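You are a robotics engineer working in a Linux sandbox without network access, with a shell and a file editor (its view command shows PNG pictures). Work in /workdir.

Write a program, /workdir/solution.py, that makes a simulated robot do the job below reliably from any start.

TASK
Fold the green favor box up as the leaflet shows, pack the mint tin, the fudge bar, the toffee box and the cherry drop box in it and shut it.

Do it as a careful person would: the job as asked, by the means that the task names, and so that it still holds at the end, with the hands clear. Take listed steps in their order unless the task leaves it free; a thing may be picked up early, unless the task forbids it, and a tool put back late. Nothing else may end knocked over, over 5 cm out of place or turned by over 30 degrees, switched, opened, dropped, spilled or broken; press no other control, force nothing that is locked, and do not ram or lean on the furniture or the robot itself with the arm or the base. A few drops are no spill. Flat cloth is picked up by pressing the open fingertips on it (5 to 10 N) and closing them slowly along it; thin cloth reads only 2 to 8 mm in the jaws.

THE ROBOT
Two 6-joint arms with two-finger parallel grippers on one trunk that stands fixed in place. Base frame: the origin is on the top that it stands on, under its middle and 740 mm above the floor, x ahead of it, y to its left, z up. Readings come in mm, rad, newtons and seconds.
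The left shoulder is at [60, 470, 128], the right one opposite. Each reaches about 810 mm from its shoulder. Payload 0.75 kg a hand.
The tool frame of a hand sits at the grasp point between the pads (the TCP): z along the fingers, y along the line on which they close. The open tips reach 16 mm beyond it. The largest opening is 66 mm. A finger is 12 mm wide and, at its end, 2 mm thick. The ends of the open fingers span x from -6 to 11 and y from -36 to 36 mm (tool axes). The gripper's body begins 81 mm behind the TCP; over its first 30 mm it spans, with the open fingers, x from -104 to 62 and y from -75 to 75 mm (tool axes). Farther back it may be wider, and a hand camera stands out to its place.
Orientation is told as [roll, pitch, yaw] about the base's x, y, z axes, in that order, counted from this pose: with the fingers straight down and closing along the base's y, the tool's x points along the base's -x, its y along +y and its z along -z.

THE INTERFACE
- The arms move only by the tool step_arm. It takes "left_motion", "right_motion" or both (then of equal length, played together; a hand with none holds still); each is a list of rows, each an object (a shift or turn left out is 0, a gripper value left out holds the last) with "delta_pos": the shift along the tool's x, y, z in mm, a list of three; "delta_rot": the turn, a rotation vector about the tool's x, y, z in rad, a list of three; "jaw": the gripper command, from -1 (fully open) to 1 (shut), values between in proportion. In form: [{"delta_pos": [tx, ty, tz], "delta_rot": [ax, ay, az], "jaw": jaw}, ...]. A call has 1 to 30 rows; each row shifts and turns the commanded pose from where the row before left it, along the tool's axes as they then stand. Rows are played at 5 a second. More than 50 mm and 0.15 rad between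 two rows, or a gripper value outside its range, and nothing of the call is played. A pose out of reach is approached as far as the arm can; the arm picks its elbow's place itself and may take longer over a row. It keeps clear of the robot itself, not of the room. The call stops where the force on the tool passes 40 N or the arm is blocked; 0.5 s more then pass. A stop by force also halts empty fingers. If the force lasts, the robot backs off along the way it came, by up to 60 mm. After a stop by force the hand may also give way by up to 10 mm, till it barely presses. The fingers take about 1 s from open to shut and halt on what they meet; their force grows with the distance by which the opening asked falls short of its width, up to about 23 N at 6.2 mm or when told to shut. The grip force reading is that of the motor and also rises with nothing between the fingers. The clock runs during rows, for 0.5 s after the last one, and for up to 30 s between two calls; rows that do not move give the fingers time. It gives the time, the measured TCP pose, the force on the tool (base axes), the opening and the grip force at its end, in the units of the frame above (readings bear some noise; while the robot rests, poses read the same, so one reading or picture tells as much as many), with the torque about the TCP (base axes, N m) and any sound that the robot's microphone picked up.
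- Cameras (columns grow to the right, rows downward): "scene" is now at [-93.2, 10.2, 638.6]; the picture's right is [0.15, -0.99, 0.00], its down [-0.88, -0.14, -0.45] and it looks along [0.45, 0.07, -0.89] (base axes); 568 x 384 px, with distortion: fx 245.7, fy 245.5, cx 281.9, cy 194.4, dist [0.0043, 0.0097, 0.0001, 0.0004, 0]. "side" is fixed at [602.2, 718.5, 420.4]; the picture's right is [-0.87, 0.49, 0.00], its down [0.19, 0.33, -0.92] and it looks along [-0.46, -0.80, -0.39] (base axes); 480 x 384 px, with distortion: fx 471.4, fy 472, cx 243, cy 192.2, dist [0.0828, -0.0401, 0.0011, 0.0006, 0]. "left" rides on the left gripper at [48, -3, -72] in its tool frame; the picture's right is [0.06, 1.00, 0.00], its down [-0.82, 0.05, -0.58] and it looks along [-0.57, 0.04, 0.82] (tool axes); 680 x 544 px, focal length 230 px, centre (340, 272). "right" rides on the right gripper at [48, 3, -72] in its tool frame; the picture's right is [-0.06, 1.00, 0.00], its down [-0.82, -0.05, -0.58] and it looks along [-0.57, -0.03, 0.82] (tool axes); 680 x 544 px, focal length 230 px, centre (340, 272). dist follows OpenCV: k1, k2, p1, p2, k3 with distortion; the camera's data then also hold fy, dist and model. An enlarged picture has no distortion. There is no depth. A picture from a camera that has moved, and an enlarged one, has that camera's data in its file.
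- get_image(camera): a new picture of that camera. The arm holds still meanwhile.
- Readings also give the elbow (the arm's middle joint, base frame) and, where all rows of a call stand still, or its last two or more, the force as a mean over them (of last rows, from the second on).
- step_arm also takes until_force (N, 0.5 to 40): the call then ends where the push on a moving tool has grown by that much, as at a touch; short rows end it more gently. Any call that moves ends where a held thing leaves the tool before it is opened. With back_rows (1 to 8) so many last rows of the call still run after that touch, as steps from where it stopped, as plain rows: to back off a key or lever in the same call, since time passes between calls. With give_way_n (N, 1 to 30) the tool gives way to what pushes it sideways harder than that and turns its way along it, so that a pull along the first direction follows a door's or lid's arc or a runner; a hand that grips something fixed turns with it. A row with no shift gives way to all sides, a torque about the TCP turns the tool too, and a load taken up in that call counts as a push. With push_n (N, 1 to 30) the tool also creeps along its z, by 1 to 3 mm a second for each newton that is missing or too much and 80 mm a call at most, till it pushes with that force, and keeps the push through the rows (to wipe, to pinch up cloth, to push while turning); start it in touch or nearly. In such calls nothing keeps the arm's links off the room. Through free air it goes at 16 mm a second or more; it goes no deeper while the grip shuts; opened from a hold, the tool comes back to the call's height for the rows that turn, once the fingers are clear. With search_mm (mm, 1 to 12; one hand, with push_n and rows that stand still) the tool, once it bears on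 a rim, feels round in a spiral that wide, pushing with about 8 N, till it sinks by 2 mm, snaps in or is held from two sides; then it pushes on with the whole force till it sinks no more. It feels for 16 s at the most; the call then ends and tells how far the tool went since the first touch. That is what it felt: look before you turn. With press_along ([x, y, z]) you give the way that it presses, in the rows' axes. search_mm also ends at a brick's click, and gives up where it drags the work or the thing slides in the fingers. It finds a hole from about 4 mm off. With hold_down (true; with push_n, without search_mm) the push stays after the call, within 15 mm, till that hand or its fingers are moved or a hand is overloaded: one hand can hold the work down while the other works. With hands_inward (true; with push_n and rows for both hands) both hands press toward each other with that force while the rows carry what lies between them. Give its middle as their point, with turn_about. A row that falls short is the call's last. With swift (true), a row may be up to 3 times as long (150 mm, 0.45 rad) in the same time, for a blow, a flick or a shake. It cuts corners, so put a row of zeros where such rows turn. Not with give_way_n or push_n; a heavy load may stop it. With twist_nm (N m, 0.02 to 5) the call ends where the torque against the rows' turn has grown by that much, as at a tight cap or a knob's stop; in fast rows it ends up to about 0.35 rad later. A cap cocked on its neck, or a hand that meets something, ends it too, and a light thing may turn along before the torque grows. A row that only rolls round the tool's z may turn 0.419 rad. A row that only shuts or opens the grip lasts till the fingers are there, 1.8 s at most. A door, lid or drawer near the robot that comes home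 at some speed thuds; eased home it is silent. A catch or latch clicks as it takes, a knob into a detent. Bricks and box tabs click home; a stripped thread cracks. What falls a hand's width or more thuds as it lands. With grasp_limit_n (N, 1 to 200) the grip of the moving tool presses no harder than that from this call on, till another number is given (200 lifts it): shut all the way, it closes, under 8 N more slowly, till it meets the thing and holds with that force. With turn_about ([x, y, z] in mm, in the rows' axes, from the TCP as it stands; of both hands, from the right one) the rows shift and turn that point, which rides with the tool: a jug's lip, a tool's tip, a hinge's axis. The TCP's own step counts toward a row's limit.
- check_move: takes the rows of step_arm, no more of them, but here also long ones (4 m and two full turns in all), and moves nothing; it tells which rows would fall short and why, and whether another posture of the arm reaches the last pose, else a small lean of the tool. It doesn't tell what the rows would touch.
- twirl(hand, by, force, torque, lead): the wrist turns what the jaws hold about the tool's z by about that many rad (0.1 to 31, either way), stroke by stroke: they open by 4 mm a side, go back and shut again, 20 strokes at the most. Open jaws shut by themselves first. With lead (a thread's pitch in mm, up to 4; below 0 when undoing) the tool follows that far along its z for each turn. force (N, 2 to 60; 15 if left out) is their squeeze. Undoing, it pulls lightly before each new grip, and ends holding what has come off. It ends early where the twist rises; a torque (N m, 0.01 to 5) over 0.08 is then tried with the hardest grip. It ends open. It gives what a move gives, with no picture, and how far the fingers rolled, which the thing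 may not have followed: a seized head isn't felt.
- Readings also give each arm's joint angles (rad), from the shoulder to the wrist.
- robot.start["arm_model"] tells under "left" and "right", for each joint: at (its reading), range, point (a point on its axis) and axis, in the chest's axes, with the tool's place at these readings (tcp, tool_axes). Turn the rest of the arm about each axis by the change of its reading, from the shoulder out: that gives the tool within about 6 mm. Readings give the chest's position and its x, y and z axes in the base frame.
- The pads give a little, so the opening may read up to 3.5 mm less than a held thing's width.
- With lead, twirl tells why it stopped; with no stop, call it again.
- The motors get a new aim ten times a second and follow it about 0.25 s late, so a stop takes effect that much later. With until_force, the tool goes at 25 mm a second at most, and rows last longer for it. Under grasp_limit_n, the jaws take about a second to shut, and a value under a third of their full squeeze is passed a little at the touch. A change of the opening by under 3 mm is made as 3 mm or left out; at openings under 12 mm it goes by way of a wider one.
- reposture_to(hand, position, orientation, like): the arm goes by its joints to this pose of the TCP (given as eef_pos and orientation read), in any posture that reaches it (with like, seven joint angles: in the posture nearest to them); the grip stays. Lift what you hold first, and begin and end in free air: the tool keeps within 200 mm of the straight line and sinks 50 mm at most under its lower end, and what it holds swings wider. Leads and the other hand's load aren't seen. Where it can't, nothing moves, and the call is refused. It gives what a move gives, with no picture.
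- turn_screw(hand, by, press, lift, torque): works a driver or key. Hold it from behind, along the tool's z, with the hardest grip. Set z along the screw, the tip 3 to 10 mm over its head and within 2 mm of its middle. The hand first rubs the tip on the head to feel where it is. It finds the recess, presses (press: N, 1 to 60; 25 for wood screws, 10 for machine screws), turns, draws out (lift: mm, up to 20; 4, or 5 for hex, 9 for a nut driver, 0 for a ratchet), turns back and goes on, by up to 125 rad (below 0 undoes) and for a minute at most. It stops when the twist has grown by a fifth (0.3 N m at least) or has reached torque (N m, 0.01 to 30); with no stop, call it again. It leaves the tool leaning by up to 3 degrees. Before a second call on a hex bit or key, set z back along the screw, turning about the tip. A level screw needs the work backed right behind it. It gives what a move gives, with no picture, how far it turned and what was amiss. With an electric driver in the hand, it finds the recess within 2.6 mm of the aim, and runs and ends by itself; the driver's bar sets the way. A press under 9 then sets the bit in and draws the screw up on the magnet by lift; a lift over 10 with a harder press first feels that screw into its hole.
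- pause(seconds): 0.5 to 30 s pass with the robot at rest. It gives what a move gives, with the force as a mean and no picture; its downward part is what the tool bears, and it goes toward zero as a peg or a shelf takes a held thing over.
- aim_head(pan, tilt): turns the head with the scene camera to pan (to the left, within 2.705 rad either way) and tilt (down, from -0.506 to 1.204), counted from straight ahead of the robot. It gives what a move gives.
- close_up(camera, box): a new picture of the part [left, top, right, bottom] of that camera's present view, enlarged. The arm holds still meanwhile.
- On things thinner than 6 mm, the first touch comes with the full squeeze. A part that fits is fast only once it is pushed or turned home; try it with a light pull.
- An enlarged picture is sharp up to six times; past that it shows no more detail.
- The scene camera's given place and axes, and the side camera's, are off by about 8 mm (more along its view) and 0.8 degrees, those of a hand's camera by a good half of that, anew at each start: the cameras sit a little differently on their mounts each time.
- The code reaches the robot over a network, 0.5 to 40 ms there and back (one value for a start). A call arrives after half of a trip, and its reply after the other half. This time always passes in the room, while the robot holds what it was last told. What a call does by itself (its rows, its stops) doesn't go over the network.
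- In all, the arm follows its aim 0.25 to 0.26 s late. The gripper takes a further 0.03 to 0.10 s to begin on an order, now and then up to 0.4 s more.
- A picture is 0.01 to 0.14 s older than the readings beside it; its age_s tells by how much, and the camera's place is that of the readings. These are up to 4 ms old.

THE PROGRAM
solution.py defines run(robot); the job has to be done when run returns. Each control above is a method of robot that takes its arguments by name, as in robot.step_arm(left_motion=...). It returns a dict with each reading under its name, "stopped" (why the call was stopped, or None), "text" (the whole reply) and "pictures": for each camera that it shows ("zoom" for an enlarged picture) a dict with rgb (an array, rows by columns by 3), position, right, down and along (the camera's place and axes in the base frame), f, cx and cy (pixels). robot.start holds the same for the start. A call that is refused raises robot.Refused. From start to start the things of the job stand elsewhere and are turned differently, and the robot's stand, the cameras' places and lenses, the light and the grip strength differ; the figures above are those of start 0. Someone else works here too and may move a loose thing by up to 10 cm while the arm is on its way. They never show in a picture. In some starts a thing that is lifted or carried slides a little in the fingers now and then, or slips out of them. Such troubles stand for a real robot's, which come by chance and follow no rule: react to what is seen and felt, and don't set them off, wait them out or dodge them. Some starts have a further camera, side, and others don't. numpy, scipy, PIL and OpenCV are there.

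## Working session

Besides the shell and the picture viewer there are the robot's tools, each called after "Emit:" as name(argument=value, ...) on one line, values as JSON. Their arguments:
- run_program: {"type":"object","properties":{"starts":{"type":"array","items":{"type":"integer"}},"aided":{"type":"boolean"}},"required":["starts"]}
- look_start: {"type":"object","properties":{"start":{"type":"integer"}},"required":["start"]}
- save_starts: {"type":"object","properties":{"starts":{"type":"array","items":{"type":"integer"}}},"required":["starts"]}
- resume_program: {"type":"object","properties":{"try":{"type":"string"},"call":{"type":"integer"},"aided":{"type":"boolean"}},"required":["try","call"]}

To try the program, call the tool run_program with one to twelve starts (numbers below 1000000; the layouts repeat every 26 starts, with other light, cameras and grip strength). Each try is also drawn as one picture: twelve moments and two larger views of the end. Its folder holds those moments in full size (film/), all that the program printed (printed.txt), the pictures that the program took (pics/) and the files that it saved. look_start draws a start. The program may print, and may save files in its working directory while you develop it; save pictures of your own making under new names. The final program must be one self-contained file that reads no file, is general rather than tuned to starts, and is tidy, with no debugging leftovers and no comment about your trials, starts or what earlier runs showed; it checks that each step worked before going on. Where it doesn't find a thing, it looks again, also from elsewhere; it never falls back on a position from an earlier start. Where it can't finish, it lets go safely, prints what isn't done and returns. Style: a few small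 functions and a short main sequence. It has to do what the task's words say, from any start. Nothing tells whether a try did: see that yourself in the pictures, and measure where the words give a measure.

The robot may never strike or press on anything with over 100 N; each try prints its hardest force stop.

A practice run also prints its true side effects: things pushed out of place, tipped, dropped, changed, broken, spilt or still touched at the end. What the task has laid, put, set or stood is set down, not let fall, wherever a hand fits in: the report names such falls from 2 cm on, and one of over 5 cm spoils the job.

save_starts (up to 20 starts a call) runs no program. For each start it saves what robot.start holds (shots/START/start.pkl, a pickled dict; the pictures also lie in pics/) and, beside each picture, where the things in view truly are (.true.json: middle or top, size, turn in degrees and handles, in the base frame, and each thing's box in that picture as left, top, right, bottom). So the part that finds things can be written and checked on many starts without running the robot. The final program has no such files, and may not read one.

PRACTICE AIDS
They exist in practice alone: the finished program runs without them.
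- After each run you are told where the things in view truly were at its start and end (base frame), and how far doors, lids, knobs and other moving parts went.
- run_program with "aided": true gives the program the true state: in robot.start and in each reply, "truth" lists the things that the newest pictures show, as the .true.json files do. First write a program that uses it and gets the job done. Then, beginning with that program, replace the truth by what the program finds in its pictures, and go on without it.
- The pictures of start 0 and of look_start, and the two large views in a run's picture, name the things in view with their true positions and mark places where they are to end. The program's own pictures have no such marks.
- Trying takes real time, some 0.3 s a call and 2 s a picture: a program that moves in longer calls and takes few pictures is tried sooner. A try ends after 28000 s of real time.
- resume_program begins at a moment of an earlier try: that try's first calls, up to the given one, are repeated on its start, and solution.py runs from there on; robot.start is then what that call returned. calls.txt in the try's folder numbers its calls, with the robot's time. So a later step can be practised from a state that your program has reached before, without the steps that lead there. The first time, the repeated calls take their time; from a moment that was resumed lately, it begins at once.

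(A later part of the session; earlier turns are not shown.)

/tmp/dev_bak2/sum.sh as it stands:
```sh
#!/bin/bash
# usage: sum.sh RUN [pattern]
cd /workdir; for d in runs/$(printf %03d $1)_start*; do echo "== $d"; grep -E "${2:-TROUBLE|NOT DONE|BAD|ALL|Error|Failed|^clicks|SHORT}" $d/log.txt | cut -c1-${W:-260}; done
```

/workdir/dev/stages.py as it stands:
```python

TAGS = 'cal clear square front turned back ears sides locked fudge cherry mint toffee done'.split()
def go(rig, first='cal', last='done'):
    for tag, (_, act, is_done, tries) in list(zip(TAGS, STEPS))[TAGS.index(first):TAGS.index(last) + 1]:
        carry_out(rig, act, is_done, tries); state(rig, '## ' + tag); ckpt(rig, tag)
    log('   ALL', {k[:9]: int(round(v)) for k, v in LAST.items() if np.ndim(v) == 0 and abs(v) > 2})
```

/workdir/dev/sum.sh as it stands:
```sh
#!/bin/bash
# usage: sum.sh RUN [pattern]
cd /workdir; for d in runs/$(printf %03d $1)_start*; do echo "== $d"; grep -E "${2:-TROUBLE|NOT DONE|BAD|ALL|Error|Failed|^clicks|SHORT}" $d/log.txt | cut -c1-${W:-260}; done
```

Emit:
run_program(starts=[11,12,13,14,15,16,17], aided=true)

```text
start 11: the program ran to its end; ended at 555 s after 356 calls; force stops 0; side effects: none; picture: runs/059_start11/film.png
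truly, at the start (base frame, mm): green favor box middle [264.0, -20.0, 2.0], turned 66.0 degrees; mint tin middle [285.0, -310.0, 9.0], turned -92.0 degrees; green favor box inside top [260.0, -18.0, 3.0], turned 66.0 degrees; fudge bar middle [313.0, -438.0, 9.0], turned -135.0 degrees; toffee box middle [54.0, 249.0, 9.0], turned -58.0 degrees; cherry drop box middle [202.0, 362.0, 9.0], turned -98.0 degrees; green favor box right wall top middle [325.0, 117.0, 2.0], turned to 0.0 degrees (shut 90.0, open 0.0); green favor box right outer wall middle [312.0, 90.0, 2.0], turned to -0.0 degrees (shut 90.0, open 0.0); green favor box right inner wall middle [336.0, 144.0, 2.0], turned to 0.0 degrees (shut 90.0, open 0.0); green favor box right front ear middle [382.0, 52.0, 2.0], turned to -0.0 degrees (shut 90.0, open 0.0); green favor box left front ear middle [290.0, -156.0, 2.0], turned to -0.0 degrees (shut 90.0, open 0.0); green favor box right back ear middle [237.0, 116.0, 2.0], turned to 0.0 degrees (shut 90.0, open 0.0); green favor box front wall middle [337.0, -53.0, 2.0], turned to 0.0 degrees (shut 90.0, open 0.0); green favor box left outer wall middle [215.0, -130.0, 2.0], turned to -0.0 degrees (shut 90.0, open 0.0); green favor box back wall middle [190.0, 13.0, 2.0], turned to -0.0 degrees (shut 90.0, open 0.0); green favor box left wall top middle [203.0, -157.0, 2.0], turned to 0.0 degrees (shut 90.0, open 0.0)
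truly, at the end (base frame, mm): green favor box middle [235.0, 0.0, 2.0], turned -90.0 degrees; mint tin middle [285.0, -310.0, 9.0], turned -92.0 degrees; green favor box inside top [239.0, 0.0, 3.0], turned -90.0 degrees; fudge bar middle [313.0, -438.0, 9.0], turned -135.0 degrees; toffee box middle [26.0, 261.0, 9.0], turned -90.0 degrees; cherry drop box middle [295.0, 339.0, 9.0], turned -90.0 degrees; green favor box right lid wing middle [326.0, -102.0, 93.0], turned to -1.0 degrees (shut 90.0, open 0.0); green favor box left lid wing middle [326.0, 101.0, 94.0], turned to 0.0 degrees (shut 90.0, open 0.0); green favor box right wall top middle [234.0, -91.0, 55.0], turned to 87.9 degrees (shut 90.0, open 0.0); green favor box left wall top middle [235.0, 90.0, 55.0], turned to 90.7 degrees (shut 90.0, open 0.0); green favor box right back ear middle [265.0, -91.0, 27.0], turned to 89.5 degrees (shut 90.0, open 0.0); green favor box right outer wall middle [234.0, -94.0, 28.0], turned to 89.5 degrees (shut 90.0, open 0.0); green favor box left back ear middle [266.0, 90.0, 27.0], turned to 89.5 degrees (shut 90.0, open 0.0); green favor box left outer wall middle [235.0, 93.0, 28.0], turned to 89.5 degrees (shut 90.0, open 0.0); green favor box right inner wall middle [234.0, -87.0, 29.0], turned to 91.3 degrees (shut 90.0, open 0.0); green favor box left inner wall middle [235.0, 86.0, 28.0], turned to 88.5 degrees (shut 90.0, open 0.0)
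truly, parts that move: green favor box right wall top turns from 90 (shut) to 0 (open) degrees: 0 at the start, 0 to 98.5 on the way, 87.9 at the end; green favor box right outer wall turns from 90 (shut) to 0 (open) degrees: -0 at the start, -0 to 90.5 on the way, 89.5 at the end; green favor box right inner wall turns from 90 (shut) to 0 (open) degrees: 0 at the start, 0 to 101.1 on the way, 91.3 at the end; green favor box right front ear turns from 90 (shut) to 0 (open) degrees: -0 at the start, -27.9 to 155.3 on the way, 89.5 at the end; green favor box left front ear turns from 90 (shut) to 0 (open) degrees: -0 at the start, -27.9 to 157.1 on the way, 89.5 at the end; green favor box right back ear turns from 90 (shut) to 0 (open) degrees: 0 at the start, -70.8 to 153.1 on the way, 89.5 at the end; green favor box front wall turns from 90 (shut) to 0 (open) degrees: 0 at the start, 0 to 146.2 on the way, 89.4 at the end; green favor box left outer wall turns from 90 (shut) to 0 (open) degrees: -0 at the start, -0.1 to 90.5 on the way, 89.5 at the end
Trouble: the cherry drop box lay too near the arm
Trouble: the fudge bar is not where it was
Trouble: the fudge bar is not where it was
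Trouble: the fudge bar is not where it was
Trouble: the fudge bar is not where it was
Trouble: the fudge bar is not where it was
Trouble: the fudge bar is not where it was
Trouble: the fudge bar is not where it was

start 12: the program ran to its end; ended at 619 s after 468 calls; force stops 0; side effects: none; picture: runs/059_start12/film.png
truly, at the start (base frame, mm): green favor box middle [173.0, -8.0, 2.0], turned 87.0 degrees; mint tin middle [201.0, -425.0, 9.0], turned 142.0 degrees; green favor box inside top [169.0, -8.0, 3.0], turned 87.0 degrees; fudge bar middle [297.0, -240.0, 9.0], turned 105.0 degrees; toffee box middle [62.0, 280.0, 9.0], turned 73.0 degrees; cherry drop box middle [237.0, 323.0, 9.0], turned -154.0 degrees; green favor box right front ear middle [258.0, 101.0, 2.0], turned to -0.0 degrees (shut 90.0, open 0.0); green favor box front wall middle [253.0, -12.0, 2.0], turned to 0.0 degrees (shut 90.0, open 0.0); green favor box right outer wall middle [179.0, 112.0, 2.0], turned to -0.0 degrees (shut 90.0, open 0.0); green favor box right wall top middle [180.0, 141.0, 2.0], turned to 0.0 degrees (shut 90.0, open 0.0); green favor box right inner wall middle [182.0, 171.0, 2.0], turned to 0.0 degrees (shut 90.0, open 0.0); green favor box left front ear middle [247.0, -125.0, 2.0], turned to -0.0 degrees (shut 90.0, open 0.0); green favor box right back ear middle [100.0, 109.0, 2.0], turned to 0.0 degrees (shut 90.0, open 0.0); green favor box left inner wall middle [165.0, -187.0, 2.0], turned to 0.0 degrees (shut 90.0, open 0.0); green favor box left wall top middle [166.0, -158.0, 2.0], turned to 0.0 degrees (shut 90.0, open 0.0); green favor box left outer wall middle [167.0, -128.0, 2.0], turned to -0.0 degrees (shut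 90.0, open 0.0)
truly, at the end (base frame, mm): green favor box middle [238.0, 1.0, 2.0], turned -93.0 degrees; mint tin middle [210.0, -421.0, 9.0], turned 143.0 degrees; green favor box inside top [242.0, 0.0, 3.0], turned -93.0 degrees; fudge bar middle [269.0, -44.0, 12.0], turned 87.0 degrees; toffee box middle [62.0, 280.0, 9.0], turned 73.0 degrees; cherry drop box middle [275.0, 40.0, 12.0], turned -93.0 degrees; green favor box right lid wing middle [322.0, -105.0, 95.0], turned to -0.6 degrees (shut 90.0, open 0.0); green favor box left lid wing middle [333.0, 97.0, 95.0], turned to 0.2 degrees (shut 90.0, open 0.0); green favor box left wall top middle [243.0, 91.0, 55.0], turned to 89.6 degrees (shut 90.0, open 0.0); green favor box right wall top middle [233.0, -89.0, 55.0], turned to 80.7 degrees (shut 90.0, open 0.0); green favor box left outer wall middle [243.0, 94.0, 28.0], turned to 89.5 degrees (shut 90.0, open 0.0); green favor box left back ear middle [274.0, 89.0, 27.0], turned to 89.5 degrees (shut 90.0, open 0.0); green favor box left inner wall middle [243.0, 87.0, 29.0], turned to 89.7 degrees (shut 90.0, open 0.0); green favor box right back ear middle [264.0, -91.0, 27.0], turned to 89.5 degrees (shut 90.0, open 0.0); green favor box right outer wall middle [233.0, -93.0, 28.0], turned to 89.5 degrees (shut 90.0, open 0.0); green favor box left front ear middle [212.0, 92.0, 27.0], turned to 89.5 degrees (shut 90.0, open 0.0)
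truly, parts that move: green favor box right front ear turns from 90 (shut) to 0 (open) degrees: -0 at the start, -27.9 to 150.5 on the way, 89.5 at the end; green favor box front wall turns from 90 (shut) to 0 (open) degrees: 0 at the start, 0 to 146.9 on the way, 89.4 at the end; green favor box right outer wall turns from 90 (shut) to 0 (open) degrees: -0 at the start, -0 to 90.5 on the way, 89.5 at the end; green favor box right wall top turns from 90 (shut) to 0 (open) degrees: 0 at the start, 0 to 98.7 on the way, 80.7 at the end; green favor box right inner wall turns from 90 (shut) to 0 (open) degrees: 0 at the start, 0 to 109.3 on the way, 98.4 at the end; green favor box left front ear turns from 90 (shut) to 0 (open) degrees: -0 at the start, -27.9 to 148.9 on the way, 89.5 at the end; green favor box right back ear turns from 90 (shut) to 0 (open) degrees: 0 at the start, -57.9 to 150.7 on the way, 89.5 at the end; green favor box left inner wall turns from 90 (shut) to 0 (open) degrees: 0 at the start, 0 to 100.6 on the way, 89.7 at the end
Trouble: the mint tin lay too near the arm
Trouble: the mint tin lay too near the arm
Trouble: the mint tin lay too near the arm
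Trouble: the mint tin lay too near the arm
Trouble: the mint tin lay too near the arm
Trouble: the mint tin lay too near the arm
Trouble: the mint tin lay too near the arm

start 13: the program ran to its end; ended at 783 s after 496 calls; force stops 0; side effects: none; picture: runs/059_start13/film.png
truly, at the start (base frame, mm): green favor box middle [226.0, -41.0, 2.0], turned 56.0 degrees; mint tin middle [203.0, -439.0, 9.0], turned -61.0 degrees; green favor box inside top [223.0, -39.0, 3.0], turned 56.0 degrees; fudge bar middle [126.0, -285.0, 9.0], turned 114.0 degrees; toffee box middle [197.0, 299.0, 9.0], turned -112.0 degrees; cherry drop box middle [301.0, 239.0, 9.0], turned -131.0 degrees; green favor box right wall top middle [311.0, 83.0, 2.0], turned to 0.0 degrees (shut 90.0, open 0.0); green favor box right inner wall middle [327.0, 107.0, 2.0], turned to 0.0 degrees (shut 90.0, open 0.0); green favor box right outer wall middle [294.0, 58.0, 2.0], turned to -0.0 degrees (shut 90.0, open 0.0); green favor box right front ear middle [356.0, 8.0, 2.0], turned to -0.0 degrees (shut 90.0, open 0.0); green favor box right back ear middle [225.0, 98.0, 2.0], turned to 0.0 degrees (shut 90.0, open 0.0); green favor box front wall middle [293.0, -86.0, 2.0], turned to 0.0 degrees (shut 90.0, open 0.0); green favor box left front ear middle [228.0, -179.0, 2.0], turned to -0.0 degrees (shut 90.0, open 0.0); green favor box back wall middle [160.0, 5.0, 2.0], turned to -0.0 degrees (shut 90.0, open 0.0); green favor box right lid wing middle [151.0, 133.0, 2.0], turned to 0.0 degrees (shut 90.0, open 0.0); green favor box left outer wall middle [159.0, -140.0, 2.0], turned to -0.0 degrees (shut 90.0, open 0.0)
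truly, at the end (base frame, mm): green favor box middle [231.0, 3.0, 2.0], turned -96.0 degrees; mint tin middle [219.0, -36.0, 12.0], turned 84.0 degrees; green favor box inside top [235.0, 3.0, 3.0], turned -96.0 degrees; fudge bar middle [262.0, -41.0, 12.0], turned 84.0 degrees; toffee box middle [225.0, 44.0, 12.0], turned -95.0 degrees; cherry drop box middle [270.0, 43.0, 12.0], turned -96.0 degrees; green favor box left wall top middle [240.0, 93.0, 55.0], turned to 86.9 degrees (shut 90.0, open 0.0); green favor box right wall top middle [223.0, -87.0, 55.0], turned to 89.9 degrees (shut 90.0, open 0.0); green favor box left outer wall middle [241.0, 96.0, 28.0], turned to 89.5 degrees (shut 90.0, open 0.0); green favor box left back ear middle [270.0, 90.0, 26.0], turned to 89.5 degrees (shut 90.0, open 0.0); green favor box right back ear middle [252.0, -89.0, 26.0], turned to 89.5 degrees (shut 90.0, open 0.0); green favor box left inner wall middle [240.0, 89.0, 29.0], turned to 92.3 degrees (shut 90.0, open 0.0); green favor box left lid wing middle [240.0, 85.0, 33.0], turned to 88.8 degrees (shut 90.0, open 0.0); green favor box right outer wall middle [222.0, -90.0, 28.0], turned to 89.5 degrees (shut 90.0, open 0.0); green favor box left front ear middle [210.0, 96.0, 27.0], turned to 89.5 degrees (shut 90.0, open 0.0); green favor box right inner wall middle [223.0, -83.0, 29.0], turned to 89.3 degrees (shut 90.0, open 0.0)
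truly, parts that move: green favor box right wall top turns from 90 (shut) to 0 (open) degrees: 0 at the start, 0 to 98.8 on the way, 89.9 at the end; green favor box right inner wall turns from 90 (shut) to 0 (open) degrees: 0 at the start, 0 to 100.4 on the way, 89.3 at the end; green favor box right outer wall turns from 90 (shut) to 0 (open) degrees: -0 at the start, -0 to 90.5 on the way, 89.5 at the end; green favor box right front ear turns from 90 (shut) to 0 (open) degrees: -0 at the start, -24.6 to 154.7 on the way, 89.5 at the end; green favor box right back ear turns from 90 (shut) to 0 (open) degrees: 0 at the start, -70.8 to 150.2 on the way, 89.5 at the end; green favor box front wall turns from 90 (shut) to 0 (open) degrees: 0 at the start, 0 to 145.1 on the way, 89 at the end; green favor box left front ear turns from 90 (shut) to 0 (open) degrees: -0 at the start, -24.6 to 150.5 on the way, 89.5 at the end; green favor box back wall turns from 90 (shut) to 0 (open) degrees: -0 at the start, -0.1 to 158.6 on the way, 91.4 at the end
Trouble: the mint tin lay too near the arm

start 14: the program ran to its end; ended at 740 s after 466 calls; force stops 0; side effects: none; picture: runs/059_start14/film.png
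truly, at the start (base frame, mm): green favor box middle [171.0, -24.0, 2.0], turned 108.0 degrees; mint tin middle [301.0, -195.0, 9.0], turned 86.0 degrees; green favor box inside top [167.0, -25.0, 3.0], turned 108.0 degrees; fudge bar middle [280.0, -336.0, 9.0], turned -74.0 degrees; toffee box middle [115.0, 266.0, 9.0], turned 100.0 degrees; cherry drop box middle [-1.0, 216.0, 9.0], turned -46.0 degrees; green favor box right front ear middle [211.0, 109.0, 2.0], turned to -0.0 degrees (shut 90.0, open 0.0); green favor box front wall middle [247.0, 1.0, 2.0], turned to -0.0 degrees (shut 90.0, open 0.0); green favor box left front ear middle [281.0, -107.0, 2.0], turned to -0.0 degrees (shut 90.0, open 0.0); green favor box left inner wall middle [226.0, -194.0, 2.0], turned to 0.0 degrees (shut 90.0, open 0.0); green favor box left wall top middle [217.0, -166.0, 2.0], turned to 0.0 degrees (shut 90.0, open 0.0); green favor box left outer wall middle [208.0, -138.0, 2.0], turned to -0.0 degrees (shut 90.0, open 0.0); green favor box right outer wall middle [133.0, 90.0, 2.0], turned to 0.0 degrees (shut 90.0, open 0.0); green favor box right wall top middle [124.0, 119.0, 2.0], turned to 0.0 degrees (shut 90.0, open 0.0); green favor box right inner wall middle [115.0, 147.0, 2.0], turned to 0.0 degrees (shut 90.0, open 0.0); green favor box left back ear middle [131.0, -156.0, 2.0], turned to 0.0 degrees (shut 90.0, open 0.0)
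truly, at the end (base frame, mm): green favor box middle [234.0, -1.0, 2.0], turned -94.0 degrees; mint tin middle [222.0, -39.0, 12.0], turned 86.0 degrees; green favor box inside top [238.0, -1.0, 3.0], turned -94.0 degrees; fudge bar middle [265.0, -47.0, 12.0], turned -94.0 degrees; toffee box middle [227.0, 41.0, 12.0], turned 85.0 degrees; cherry drop box middle [270.0, 38.0, 12.0], turned -96.0 degrees; green favor box left wall top middle [241.0, 89.0, 55.0], turned to 88.7 degrees (shut 90.0, open 0.0); green favor box right wall top middle [227.0, -91.0, 55.0], turned to 87.1 degrees (shut 90.0, open 0.0); green favor box left outer wall middle [241.0, 92.0, 28.0], turned to 89.5 degrees (shut 90.0, open 0.0); green favor box right back ear middle [257.0, -93.0, 26.0], turned to 89.5 degrees (shut 90.0, open 0.0); green favor box left back ear middle [271.0, 86.0, 26.0], turned to 89.5 degrees (shut 90.0, open 0.0); green favor box right outer wall middle [226.0, -94.0, 28.0], turned to 89.5 degrees (shut 90.0, open 0.0); green favor box left inner wall middle [241.0, 85.0, 29.0], turned to 90.6 degrees (shut 90.0, open 0.0); green favor box left lid wing middle [240.0, 81.0, 34.0], turned to 88.7 degrees (shut 90.0, open 0.0); green favor box right inner wall middle [227.0, -87.0, 29.0], turned to 92.1 degrees (shut 90.0, open 0.0); green favor box right lid wing middle [227.0, -83.0, 34.0], turned to 88.7 degrees (shut 90.0, open 0.0)
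truly, parts that move: green favor box right front ear turns from 90 (shut) to 0 (open) degrees: -0 at the start, -32.8 to 153.8 on the way, 89.5 at the end; green favor box front wall turns from 90 (shut) to 0 (open) degrees: -0 at the start, -0 to 148 on the way, 89 at the end; green favor box left front ear turns from 90 (shut) to 0 (open) degrees: -0 at the start, -32.8 to 157.8 on the way, 89.5 at the end; green favor box left inner wall turns from 90 (shut) to 0 (open) degrees: 0 at the start, 0 to 109.4 on the way, 90.6 at the end; green favor box left wall top turns from 90 (shut) to 0 (open) degrees: 0 at the start, 0 to 98.9 on the way, 88.7 at the end; green favor box left outer wall turns from 90 (shut) to 0 (open) degrees: -0 at the start, -0 to 90.5 on the way, 89.5 at the end; green favor box right outer wall turns from 90 (shut) to 0 (open) degrees: 0 at the start, 0 to 90.5 on the way, 89.5 at the end; green favor box right wall top turns from 90 (shut) to 0 (open) degrees: 0 at the start, 0 to 98.6 on the way, 87.1 at the end

start 15: the program ran to its end; ended at 922 s after 623 calls; force stops 3, the hardest at 49 N; side effects: none; picture: runs/059_start15/film.png
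truly, at the start (base frame, mm): green favor box middle [195.0, -5.0, 2.0], turned 81.0 degrees; mint tin middle [272.0, -214.0, 9.0], turned 153.0 degrees; green favor box inside top [192.0, -4.0, 3.0], turned 81.0 degrees; fudge bar middle [155.0, -314.0, 9.0], turned 8.0 degrees; toffee box middle [312.0, 154.0, 9.0], turned 130.0 degrees; cherry drop box middle [274.0, 250.0, 9.0], turned 166.0 degrees; green favor box right front ear middle [292.0, 94.0, 2.0], turned to -0.0 degrees (shut 90.0, open 0.0); green favor box right wall top middle [220.0, 143.0, 2.0], turned to 0.0 degrees (shut 90.0, open 0.0); green favor box right inner wall middle [225.0, 172.0, 2.0], turned to 0.0 degrees (shut 90.0, open 0.0); green favor box right outer wall middle [215.0, 114.0, 2.0], turned to -0.0 degrees (shut 90.0, open 0.0); green favor box front wall middle [275.0, -18.0, 2.0], turned to 0.0 degrees (shut 90.0, open 0.0); green favor box left front ear middle [255.0, -130.0, 2.0], turned to -0.0 degrees (shut 90.0, open 0.0); green favor box right back ear middle [136.0, 120.0, 2.0], turned to 0.0 degrees (shut 90.0, open 0.0); green favor box left wall top middle [171.0, -152.0, 2.0], turned to -0.0 degrees (shut 90.0, open 0.0); green favor box left outer wall middle [176.0, -123.0, 2.0], turned to -0.0 degrees (shut 90.0, open 0.0); green favor box left inner wall middle [166.0, -181.0, 2.0], turned to -0.0 degrees (shut 90.0, open 0.0)
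truly, at the end (base frame, mm): green favor box middle [261.0, -1.0, 2.0], turned -92.0 degrees; mint tin middle [252.0, -43.0, 12.0], turned 88.0 degrees; green favor box inside top [265.0, -1.0, 3.0], turned -92.0 degrees; fudge bar middle [294.0, -44.0, 12.0], turned 88.0 degrees; toffee box middle [256.0, 38.0, 12.0], turned 88.0 degrees; cherry drop box middle [296.0, 38.0, 12.0], turned 88.0 degrees; green favor box left wall top middle [264.0, 89.0, 55.0], turned to 88.3 degrees (shut 90.0, open 0.0); green favor box right wall top middle [257.0, -91.0, 55.0], turned to 89.4 degrees (shut 90.0, open 0.0); green favor box left outer wall middle [265.0, 93.0, 28.0], turned to 89.5 degrees (shut 90.0, open 0.0); green favor box left back ear middle [294.0, 88.0, 26.0], turned to 89.5 degrees (shut 90.0, open 0.0); green favor box right outer wall middle [257.0, -94.0, 28.0], turned to 89.5 degrees (shut 90.0, open 0.0); green favor box right back ear middle [287.0, -92.0, 26.0], turned to 89.5 degrees (shut 90.0, open 0.0); green favor box left inner wall middle [264.0, 86.0, 29.0], turned to 90.9 degrees (shut 90.0, open 0.0); green favor box left lid wing middle [264.0, 82.0, 33.0], turned to 88.8 degrees (shut 90.0, open 0.0); green favor box right inner wall middle [258.0, -87.0, 29.0], turned to 89.8 degrees (shut 90.0, open 0.0); green favor box right lid wing middle [258.0, -83.0, 33.0], turned to 88.8 degrees (shut 90.0, open 0.0)
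truly, parts that move: green favor box right front ear turns from 90 (shut) to 0 (open) degrees: -0 at the start, -35.2 to 153.9 on the way, 89.5 at the end; green favor box right wall top turns from 90 (shut) to 0 (open) degrees: 0 at the start, 0 to 98.6 on the way, 89.4 at the end; green favor box right inner wall turns from 90 (shut) to 0 (open) degrees: 0 at the start, 0 to 109.3 on the way, 89.8 at the end; green favor box right outer wall turns from 90 (shut) to 0 (open) degrees: -0 at the start, -0.1 to 90.5 on the way, 89.5 at the end; green favor box front wall turns from 90 (shut) to 0 (open) degrees: 0 at the start, 0 to 148.5 on the way, 89.1 at the end; green favor box left front ear turns from 90 (shut) to 0 (open) degrees: -0 at the start, -35.2 to 157.3 on the way, 89.5 at the end; green favor box right back ear turns from 90 (shut) to 0 (open) degrees: 0 at the start, -68.7 to 152.8 on the way, 89.5 at the end; green favor box left wall top turns from 90 (shut) to 0 (open) degrees: -0 at the start, -0 to 99.3 on the way, 88.3 at the end
Trouble: the fudge bar lay too near the arm
Trouble: the cherry drop box is not where it was
Trouble: a move was stopped: stopped in row 1 (left hand): the force on the tool passed its limit at 49 N (the readings are from after the stop); the commanded pose is now the measured one
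Trouble: a move was stopped: stopped in row 3 (left hand): the force on the tool passed its limit at 40 N (the readings are from after the stop); the commanded pose is now the measured one
Trouble: a move was stopped: stopped in row 2 (left hand): the force on the tool passed its limit at 40 N (the readings are from after the stop); the commanded pose is now the measured one

start 16: the program ran to its end; ended at 759 s after 499 calls; force stops 0; side effects: none; picture: runs/059_start16/film.png
truly, at the start (base frame, mm): green favor box middle [208.0, -30.0, 2.0], turned 90.0 degrees; mint tin middle [233.0, -315.0, 9.0], turned -48.0 degrees; green favor box inside top [204.0, -30.0, 3.0], turned 90.0 degrees; fudge bar middle [142.0, -334.0, 9.0], turned -105.0 degrees; toffee box middle [117.0, 328.0, 9.0], turned -106.0 degrees; cherry drop box middle [78.0, 213.0, 9.0], turned -122.0 degrees; green favor box right front ear middle [287.0, 84.0, 2.0], turned to -0.0 degrees (shut 90.0, open 0.0); green favor box front wall middle [289.0, -29.0, 2.0], turned to 0.0 degrees (shut 90.0, open 0.0); green favor box right outer wall middle [208.0, 90.0, 2.0], turned to -0.0 degrees (shut 90.0, open 0.0); green favor box right wall top middle [207.0, 120.0, 2.0], turned to 0.0 degrees (shut 90.0, open 0.0); green favor box left front ear middle [288.0, -143.0, 2.0], turned to -0.0 degrees (shut 90.0, open 0.0); green favor box right inner wall middle [207.0, 149.0, 2.0], turned to 0.0 degrees (shut 90.0, open 0.0); green favor box left wall top middle [209.0, -180.0, 2.0], turned to 0.0 degrees (shut 90.0, open 0.0); green favor box left outer wall middle [209.0, -150.0, 2.0], turned to -0.0 degrees (shut 90.0, open 0.0); green favor box left inner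 wall middle [210.0, -209.0, 2.0], turned to 0.0 degrees (shut 90.0, open 0.0); green favor box right back ear middle [128.0, 83.0, 2.0], turned to 0.0 degrees (shut 90.0, open 0.0)
truly, at the end (base frame, mm): green favor box middle [242.0, 4.0, 2.0], turned -94.0 degrees; mint tin middle [228.0, -35.0, 12.0], turned -94.0 degrees; green favor box inside top [246.0, 4.0, 3.0], turned -94.0 degrees; fudge bar middle [274.0, -38.0, 12.0], turned -94.0 degrees; toffee box middle [233.0, 45.0, 12.0], turned -93.0 degrees; cherry drop box middle [278.0, 44.0, 12.0], turned -94.0 degrees; green favor box left wall top middle [248.0, 94.0, 55.0], turned to 87.2 degrees (shut 90.0, open 0.0); green favor box right wall top middle [235.0, -86.0, 55.0], turned to 89.5 degrees (shut 90.0, open 0.0); green favor box left outer wall middle [248.0, 98.0, 28.0], turned to 89.5 degrees (shut 90.0, open 0.0); green favor box left back ear middle [278.0, 92.0, 26.0], turned to 89.5 degrees (shut 90.0, open 0.0); green favor box right back ear middle [265.0, -88.0, 26.0], turned to 89.5 degrees (shut 90.0, open 0.0); green favor box left inner wall middle [248.0, 91.0, 29.0], turned to 92.1 degrees (shut 90.0, open 0.0); green favor box left lid wing middle [247.0, 87.0, 34.0], turned to 88.8 degrees (shut 90.0, open 0.0); green favor box right outer wall middle [235.0, -89.0, 28.0], turned to 89.5 degrees (shut 90.0, open 0.0); green favor box left front ear middle [217.0, 97.0, 27.0], turned to 89.5 degrees (shut 90.0, open 0.0); green favor box right inner wall middle [236.0, -82.0, 29.0], turned to 89.7 degrees (shut 90.0, open 0.0)
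truly, parts that move: green favor box right front ear turns from 90 (shut) to 0 (open) degrees: -0 at the start, -37.4 to 154.8 on the way, 89.5 at the end; green favor box front wall turns from 90 (shut) to 0 (open) degrees: 0 at the start, 0 to 149 on the way, 89 at the end; green favor box right outer wall turns from 90 (shut) to 0 (open) degrees: -0 at the start, -0 to 90.5 on the way, 89.5 at the end; green favor box right wall top turns from 90 (shut) to 0 (open) degrees: 0 at the start, 0 to 98.3 on the way, 89.5 at the end; green favor box left front ear turns from 90 (shut) to 0 (open) degrees: -0 at the start, -37.4 to 152.7 on the way, 89.5 at the end; green favor box right inner wall turns from 90 (shut) to 0 (open) degrees: 0 at the start, 0 to 108.2 on the way, 89.7 at the end; green favor box left wall top turns from 90 (shut) to 0 (open) degrees: 0 at the start, 0 to 99.3 on the way, 87.2 at the end; green favor box left outer wall turns from 90 (shut) to 0 (open) degrees: -0 at the start, -0 to 90.5 on the way, 89.5 at the end
Trouble: the fudge bar lay too near the arm
Trouble: the toffee box lay too near the arm

start 17: the program ran to its end; ended at 711 s after 448 calls; force stops 0; side effects: none; picture: runs/059_start17/film.png
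truly, at the start (base frame, mm): green favor box middle [273.0, -3.0, 2.0], turned 61.0 degrees; mint tin middle [213.0, -304.0, 9.0], turned -89.0 degrees; green favor box inside top [270.0, -1.0, 3.0], turned 61.0 degrees; fudge bar middle [79.0, -283.0, 9.0], turned -53.0 degrees; toffee box middle [243.0, 235.0, 9.0], turned -169.0 degrees; cherry drop box middle [35.0, 307.0, 9.0], turned -125.0 degrees; green favor box left front ear middle [286.0, -141.0, 2.0], turned to -0.0 degrees (shut 90.0, open 0.0); green favor box front wall middle [343.0, -43.0, 2.0], turned to 0.0 degrees (shut 90.0, open 0.0); green favor box left outer wall middle [214.0, -108.0, 2.0], turned to -0.0 degrees (shut 90.0, open 0.0); green favor box left wall top middle [200.0, -134.0, 2.0], turned to 0.0 degrees (shut 90.0, open 0.0); green favor box left inner wall middle [185.0, -159.0, 2.0], turned to 0.0 degrees (shut 90.0, open 0.0); green favor box right wall top middle [346.0, 127.0, 2.0], turned to 0.0 degrees (shut 90.0, open 0.0); green favor box right outer wall middle [332.0, 101.0, 2.0], turned to -0.0 degrees (shut 90.0, open 0.0); green favor box right inner wall middle [361.0, 153.0, 2.0], turned to 0.0 degrees (shut 90.0, open 0.0); green favor box right back ear middle [260.0, 134.0, 2.0], turned to 0.0 degrees (shut 90.0, open 0.0); green favor box right front ear middle [398.0, 57.0, 2.0], turned to -0.0 degrees (shut 90.0, open 0.0)
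truly, at the end (base frame, mm): green favor box middle [234.0, -1.0, 2.0], turned -90.0 degrees; mint tin middle [299.0, -301.0, 9.0], turned -89.0 degrees; green favor box inside top [238.0, -1.0, 3.0], turned -90.0 degrees; fudge bar middle [79.0, -283.0, 9.0], turned -53.0 degrees; toffee box middle [296.0, 342.0, 9.0], turned -90.0 degrees; cherry drop box middle [35.0, 307.0, 9.0], turned -125.0 degrees; green favor box right lid wing middle [325.0, -103.0, 93.0], turned to -1.1 degrees (shut 90.0, open 0.0); green favor box left lid wing middle [326.0, 99.0, 94.0], turned to 0.0 degrees (shut 90.0, open 0.0); green favor box right wall top middle [234.0, -92.0, 55.0], turned to 90.5 degrees (shut 90.0, open 0.0); green favor box left wall top middle [235.0, 89.0, 55.0], turned to 89.9 degrees (shut 90.0, open 0.0); green favor box right back ear middle [265.0, -92.0, 27.0], turned to 89.5 degrees (shut 90.0, open 0.0); green favor box left back ear middle [266.0, 89.0, 27.0], turned to 89.5 degrees (shut 90.0, open 0.0); green favor box right outer wall middle [234.0, -95.0, 28.0], turned to 89.5 degrees (shut 90.0, open 0.0); green favor box left outer wall middle [235.0, 92.0, 28.0], turned to 89.5 degrees (shut 90.0, open 0.0); green favor box right inner wall middle [234.0, -88.0, 28.0], turned to 88.8 degrees (shut 90.0, open 0.0); green favor box left inner wall middle [235.0, 85.0, 29.0], turned to 89.3 degrees (shut 90.0, open 0.0)
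truly, parts that move: green favor box left front ear turns from 90 (shut) to 0 (open) degrees: -0 at the start, -32.8 to 154.6 on the way, 89.5 at the end; green favor box front wall turns from 90 (shut) to 0 (open) degrees: 0 at the start, 0 to 148 on the way, 89.4 at the end; green favor box left outer wall turns from 90 (shut) to 0 (open) degrees: -0 at the start, -0 to 90.5 on the way, 89.5 at the end; green favor box left wall top turns from 90 (shut) to 0 (open) degrees: 0 at the start, 0 to 99.1 on the way, 89.9 at the end; green favor box left inner wall turns from 90 (shut) to 0 (open) degrees: 0 at the start, 0 to 109 on the way, 89.3 at the end; green favor box right wall top turns from 90 (shut) to 0 (open) degrees: 0 at the start, 0 to 98.9 on the way, 90.5 at the end; green favor box right outer wall turns from 90 (shut) to 0 (open) degrees: -0 at the start, -0 to 90.5 on the way, 89.5 at the end; green favor box right inner wall turns from 90 (shut) to 0 (open) degrees: 0 at the start, 0 to 99.9 on the way, 88.8 at the end
Trouble: the fudge bar lay too near the arm
Trouble: the fudge bar is not where it was
Trouble: the fudge bar lay too near the arm
Trouble: the fudge bar is not where it was
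Trouble: the fudge bar lay too near the arm
Trouble: the fudge bar is not where it was
Trouble: the fudge bar lay too near the arm
```

```bash
cd /workdir; dev/sum.sh 59 'TROUBLE|BAD|ALL|Error|Failed|SHORT|tab lifted' | sed -E "s/'//g; s/gaps.*//"; grep -hE '^  hover25' runs/059_start*/log.txt | awk '{printf "%s ", $3}'; for d in runs/059_start*; do grep -E '^look' $d/log.txt | tail -1 | cut -c1-120; done
```

```text
== runs/059_start11
TROUBLE the cherry drop box lay too near the arm
   tab lifted   + 89.5 87.9 91.3 y85.5 z1.8 - 89.5 90.7 88.5 y85.5 z1.5 clicks 4 
TROUBLE the fudge bar is not where it was
TROUBLE the fudge bar is not where it was
TROUBLE the fudge bar is not where it was
TROUBLE the fudge bar is not where it was
TROUBLE the fudge bar is not where it was
TROUBLE the fudge bar is not where it was
TROUBLE the fudge bar is not where it was
    raise Failed(fno success in {tries} tries)
<run_path>.Failed: no success in 7 tries
== runs/059_start12
   tab lifted   + 89.5 80.7 98.4 y85.5 z2.7 - 89.5 89.6 89.7 y85.6 z1.6 clicks 4 
TROUBLE the mint tin lay too near the arm
TROUBLE the mint tin lay too near the arm
TROUBLE the mint tin lay too near the arm
TROUBLE the mint tin lay too near the arm
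TROUBLE the mint tin lay too near the arm
TROUBLE the mint tin lay too near the arm
TROUBLE the mint tin lay too near the arm
    raise Failed(fno success in {tries} tries)
<run_path>.Failed: no success in 7 tries
== runs/059_start13
   tab lifted   + 89.5 90.0 89.2 y85.5 z1.6 - 89.5 87.0 92.2 y85.5 z1.9 clicks 4 
TROUBLE the mint tin lay too near the arm
   ALL {front: 89, front ear: 90, back: 91, lid: 91, wing+: 88, back ear+: 89, back ear-: 90, outer+: 89, inner-: 92, top-: 88, outer-: 89, inner+: 90, top+: 90, tuck flap: 88, wing-: 88}
== runs/059_start14
   tab lifted   + 89.5 87.2 92.0 y85.5 z1.9 - 89.5 88.8 90.4 y85.5 z1.7 clicks 4 
   ALL {front: 89, front ear: 90, back: 91, lid: 90, wing+: 88, back ear+: 89, back ear-: 90, outer+: 90, inner-: 91, top-: 89, outer-: 90, inner+: 93, top+: 88, tuck flap: 90, wing-: 88}
== runs/059_start15
TROUBLE the fudge bar lay too near the arm
TROUBLE the cherry drop box is not where it was
TROUBLE a move was stopped: stopped in row 1 (left hand): the force on the tool passed its limit at 49 N (the readings are from after the stop); the commanded pose is now the measured one
TROUBLE a move was stopped: stopped in row 3 (left hand): the force on the tool passed its limit at 40 N (the readings are from after the stop); the commanded pose is now the measured one
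TROUBLE a move was stopped: stopped in row 2 (left hand): the force on the tool passed its limit at 40 N (the readings are from after the stop); the commanded pose is now the measured one
   tab lifted   + 89.5 89.6 89.7 y85.6 z1.6 - 89.5 88.5 90.8 y85.6 z1.8 clicks 4 
   ALL {front: 89, front ear: 90, back: 91, lid: 91, wing+: 88, back ear+: 90, back ear-: 89, outer+: 89, top-: 90, inner-: 91, outer-: 90, inner+: 90, top+: 90, tuck flap: 88, wing-: 88}
== runs/059_start16
   tab lifted   + 89.5 89.7 89.6 y85.6 z1.6 - 89.5 87.2 92.0 y85.5 z1.9 clicks 4 
TROUBLE the fudge bar lay too near the arm
TROUBLE the toffee box lay too near the arm
   ALL {front: 89, front ear: 90, back: 91, lid: 90, wing+: 88, back ear+: 89, back ear-: 90, outer+: 89, inner-: 92, top-: 88, outer-: 90, inner+: 90, top+: 90, tuck flap: 90, wing-: 88}
== runs/059_start17
   tab lifted   + 89.5 90.5 88.8 y85.6 z1.5 - 89.5 89.9 89.3 y85.5 z1.6 clicks 4 
TROUBLE the fudge bar lay too near the arm
TROUBLE the fudge bar is not where it was
TROUBLE the fudge bar lay too near the arm
TROUBLE the fudge bar is not where it was
TROUBLE the fudge bar lay too near the arm
TROUBLE the fudge bar is not where it was
TROUBLE the fudge bar lay too near the arm
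    raise Failed(fno success in {tries} tries)
<run_path>.Failed: no success in 7 tries
0.98 0.98 0.99 0.99 0.8 0.98 0.98 0.98 0.98 0.98 0.92 0.98 0.94 0.98 0.98 0.98 0.93 0.99 1.0 0.98 0.93 0.99 0.97 0.97 0.94 0.98 0.98 0.92 0.96 0.98 0.93 0.99 0.93 0.98 look [98.1] 0.67 [ 232.5    0.7 -180.2] {'lid': -38}
look [90.3] 0.61 [ 240.2    0.8 -183.1] {'lid': -31}
look [92.7 92.6 91.7] 0.38 [ 238.7    2.8 -183.5] {'lid': 94, 'tuck': 88, 'wing+': 88, 'wing-': 88}
look [93.9 93.  93. ] 0.64 [ 238.1   -0.3 -182.4] {'lid': 93, 'tuck': 88, 'wing+': 88, 'wing-': 88}
look [94.8 94.9 93.1] 0.67 [ 255.4   -4.6 -181. ] {'lid': 93, 'tuck': 64, 'wing+': 88, 'wing-': 88}
look [94.6 94.6 93.8] 0.71 [ 240.7   -1.1 -183.4] {'lid': 93, 'tuck': 88, 'wing+': 88, 'wing-': 88}
look [97.9] 0.69 [ 230.4   -0.4 -180.5] {'lid': -38}
```

```bash
cd /workdir; echo 11; sed -n '/CKPT locked/,$p' runs/059_start11/log.txt | grep -E 'survey|hover|draw' | head -4 | cut -c1-140; echo 12; sed -n '/CKPT cherry/,$p' runs/059_start12/log.txt | grep -E 'survey|hover|draw|pressed' | head -8| cut -c1-140; echo 17;  sed -n '/CKPT locked/,$p' runs/059_start17/log.txt | grep -E 'survey|hover|draw|pressed' | head -8| cut -c1-140; echo 15; sed -n '/CKPT cal/,/CKPT clear/p' runs/059_start15/log.txt | grep -vE 'survey|CLOSE|NOT|STOP'| cut -c1-140; grep -E '^(pressed  |seated)' runs/059_start12/log.txt | cut -c1-150
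```

```text
11
  survey fudge 0.78 [162.6 632.7  72.6] err [-150.4 1070.7   27.6]
  hover45 fudge 0.6 [ 31.9 763.2 139.6] err [-281.1 1201.2  -85.4]
  survey fudge 0.78 [162.6 632.6  73.3] err [-150.4 1070.6   28.3]
  hover45 fudge 0.72 [138.1 742.8 128.2] err [-174.9 1180.8   83.2]
12
  survey mint  0.87 [ 204.9 -424.6  138.5] err [ 3.9  0.4 -3.5]
  draw mint  0.97 [ 203.6 -420.8  142.9] err [2.6 4.2 0.9]
pressed 5 R 16,419,15 e4,-3,-3 F0,1,5 g18 |
drawn    R -35,392,16 e1,-3,-2 F-5,-2,0 g18 | mint =205,-423,9,143
  survey mint  0.86 [ 208.5 -422.6  138.4] err [ 3.5  0.4 -4.6]
  draw mint  0.97 [ 207.7 -418.5  143. ] err [2.7 4.5 0. ]
pressed 5 R 11,418,15 e3,-1,-2 F0,0,3 g18 |
drawn    R -36,392,16 e1,-2,-1 F-4,-2,1 g18 | mint =207,-422,9,143
17
  survey fudge 0.72 [  83.3 -307.7   81.1] err [  4.3 -24.7 -45.9]
  draw fudge 0.65 [  82.  -278.1  113.2] err [  3.    4.9 -13.8]
  survey fudge 0.7 [234.3 621.7  81.9] err [155.3 904.7 -45.1]
  hover45 fudge 0.62 [ 59.5 747.2 152. ] err [ -19.5 1030.2   25. ]
  survey fudge 0.7 [  90.1 -302.5  124.2] err [ 11.1 -19.5  -2.8]
  draw fudge 0.66 [  75.1 -280.4  127.4] err [-3.9  2.6  0.4]
  survey fudge 0.73 [224.3 622.5  59.5] err [145.3 905.5 -67.5]
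  hover45 fudge 0.76 [544.5 672.4  29.8] err [465.5 955.4  82.8]
15
CKPT cal call 24 t 28.9
spot fudge bar [ 145 -280   90]
  draw fudge 0.9 [ 149.1 -314.8    8. ] err [-5.9 -0.8 -0. ]
pressed 5 R 11,-309,19 e-1,-1,1 F-2,-3,24 g18 |
drawn    R 23,-282,19 e1,-2,1 F-7,-9,14 g18 | fudge=171,-290,8,8
TROUBLE the fudge bar lay too near the arm
trouble  |
spot fudge bar [ 145 -280   90]
  hover45 fudge 0.99 [ 166.3 -290.2    7.8] err [-5.7 -1.2 -0.2]
  hover25 fudge 1.0 [ 166.1 -290.     7.9] err [-5.9 -1.  -0.1]
gripped  R 24,-281,5 e1,2,-1 F0,-2,2 g33 | fudge=172,-287,9,8
  in hand fudge 0.95 [ 146.4 -279.9   90.3] err [-6.6 -1.9  0.3]
along 1.6
down     R 0,-276,5 e0,-1,-1 F-1,0,10 g33 | fudge=151,-280,9,89
spot cherry drop box [295 340 -90]
  hover45 cherr 0.94 [283.  297.5 170. ] err [-9.  -1.5 -0. ]
TROUBLE the cherry drop box is not where it was
trouble  L 35,262,44 e-1,-1,-1 F0,-1,3 g66 | cherr=292,299,9,170
spot cherry drop box [295 340 -90]
  hover45 cherr 0.98 [285.4 297.8 170.2] err [-6.6 -1.2  0.2]
  hover25 cherr 0.98 [285.4 297.9 170.3] err [-6.6 -1.1  0.3]
gripped  L 47,316,7 e0,-1,1 F2,-1,17 g35 |
  in hand cherr 0.98 [297.5 340.7  90.1] err [-6.5 -2.3  0.1]
along 0.2
down     L 48,359,6 e-1,0,0 F-2,1,13 g35 | cherr=303,342,9,90
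spot mint tin [ 295 -270   90]
  hover45 mint  0.94 [ 265.  -215.6  153.2] err [-7.  -1.6  0.2]
  hover25 mint  0.93 [ 265.6 -215.9  153. ] err [-6.4 -1.9 -0. ]
gripped  R 109,-193,5 e-1,0,-1 F-2,-2,6 g39 |
  in hand mint  0.89 [ 294.8 -271.    90.4] err [-5.2 -1.   0.4]
along 0.2
down     R 148,-241,6 e1,1,0 F2,0,4 g39 | mint =302,-268,9,90
spot toffee box [295 450 -90]
  hover45 toffe 0.98 [304.4 151.5 129.9] err [-7.6 -2.5 -0.1]
  hover25 toffe 0.99 [304.4 151.6 130.1] err [-7.6 -2.4  0.1]
gripped  L 94,181,6 e5,5,0 F5,2,15 g41 | toffe=319,161,9,131
  in hand toffe 0.98 [296.  447.8  90.4] err [-6.  -2.2  0.4]
along 1.0
down     L 31,467,6 e-1,0,0 F-5,1,24 g41 | toffe=302,453,9,89
TROUBLE a move was stopped: stopped in row 1 (left hand): the force on the tool passed its limit at 49 N (the readings are from after the st
trouble  L 29,467,7 e0,0,0 F0,-1,6 g46 |
## clear |
CKPT clear call 151 t 156.2
seated   L 13,-89,7 e1,1,-1 F4,-10,-1 g8 R 54,48,28 e0,0,0 F0,2,-1 g3 | top-=82 back=87
seated   L 12,-89,7 e0,1,-1 F-1,-1,4 g8 R 14,88,8 e2,-2,0 F3,11,-2 g9 | inner+=106 top+=75
seated   L 13,-89,8 e1,1,0 F2,-11,-2 g8 R 13,89,7 e1,-1,-1 F3,11,-2 g8 | box=236,-1,4,-182,1 inner+=100 top+=80 top-=84
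pressed  L 5,-91,56 e-1,-2,0 F3,-4,22 g44 R 6,92,51 e0,3,-5 F1,2,16 g45 | box=236,0,2,-182,0 top-=90 inner+=98 inner-=90
```

```bash
cd /workdir; ls; ls dev; wc -l dev/*.py; cat dev/mk.sh
```

```text
dev
pics
runs
shots
solution.py
start0
tmp
base0.py
cal1.py
cal2.py
col.py
dbg.py
dry.py
flat.py
fr1.py
last.sh
layouts.py
lg.sh
mk.sh
off.py
off1.py
old_p5.txt
p1_model.py
p2_see.py
p3_move.py
p4_cal.py
p5_fold.py
p6_pack.py
p7_lid.py
p8_run.py
rect.py
stages.py
sum.sh
tab.py
tip1.py
tip2.py
undef.py
    77 dev/base0.py
    26 dev/cal1.py
    35 dev/cal2.py
    84 dev/col.py
   156 dev/dbg.py
    37 dev/dry.py
    61 dev/flat.py
    20 dev/fr1.py
     9 dev/layouts.py
    22 dev/off.py
    23 dev/off1.py
   219 dev/p1_model.py
   287 dev/p2_see.py
   199 dev/p3_move.py
    43 dev/p4_cal.py
   358 dev/p5_fold.py
   246 dev/p6_pack.py
   151 dev/p7_lid.py
    60 dev/p8_run.py
    20 dev/rect.py
     6 dev/stages.py
    12 dev/tab.py
    18 dev/tip1.py
    60 dev/tip2.py
    11 dev/undef.py
  2240 total
#!/bin/bash
# usage: mk.sh < experiment
cd /workdir; cat dev/p[0-9]_*.py dev/dbg.py dev/stages.py - > solution.py
```

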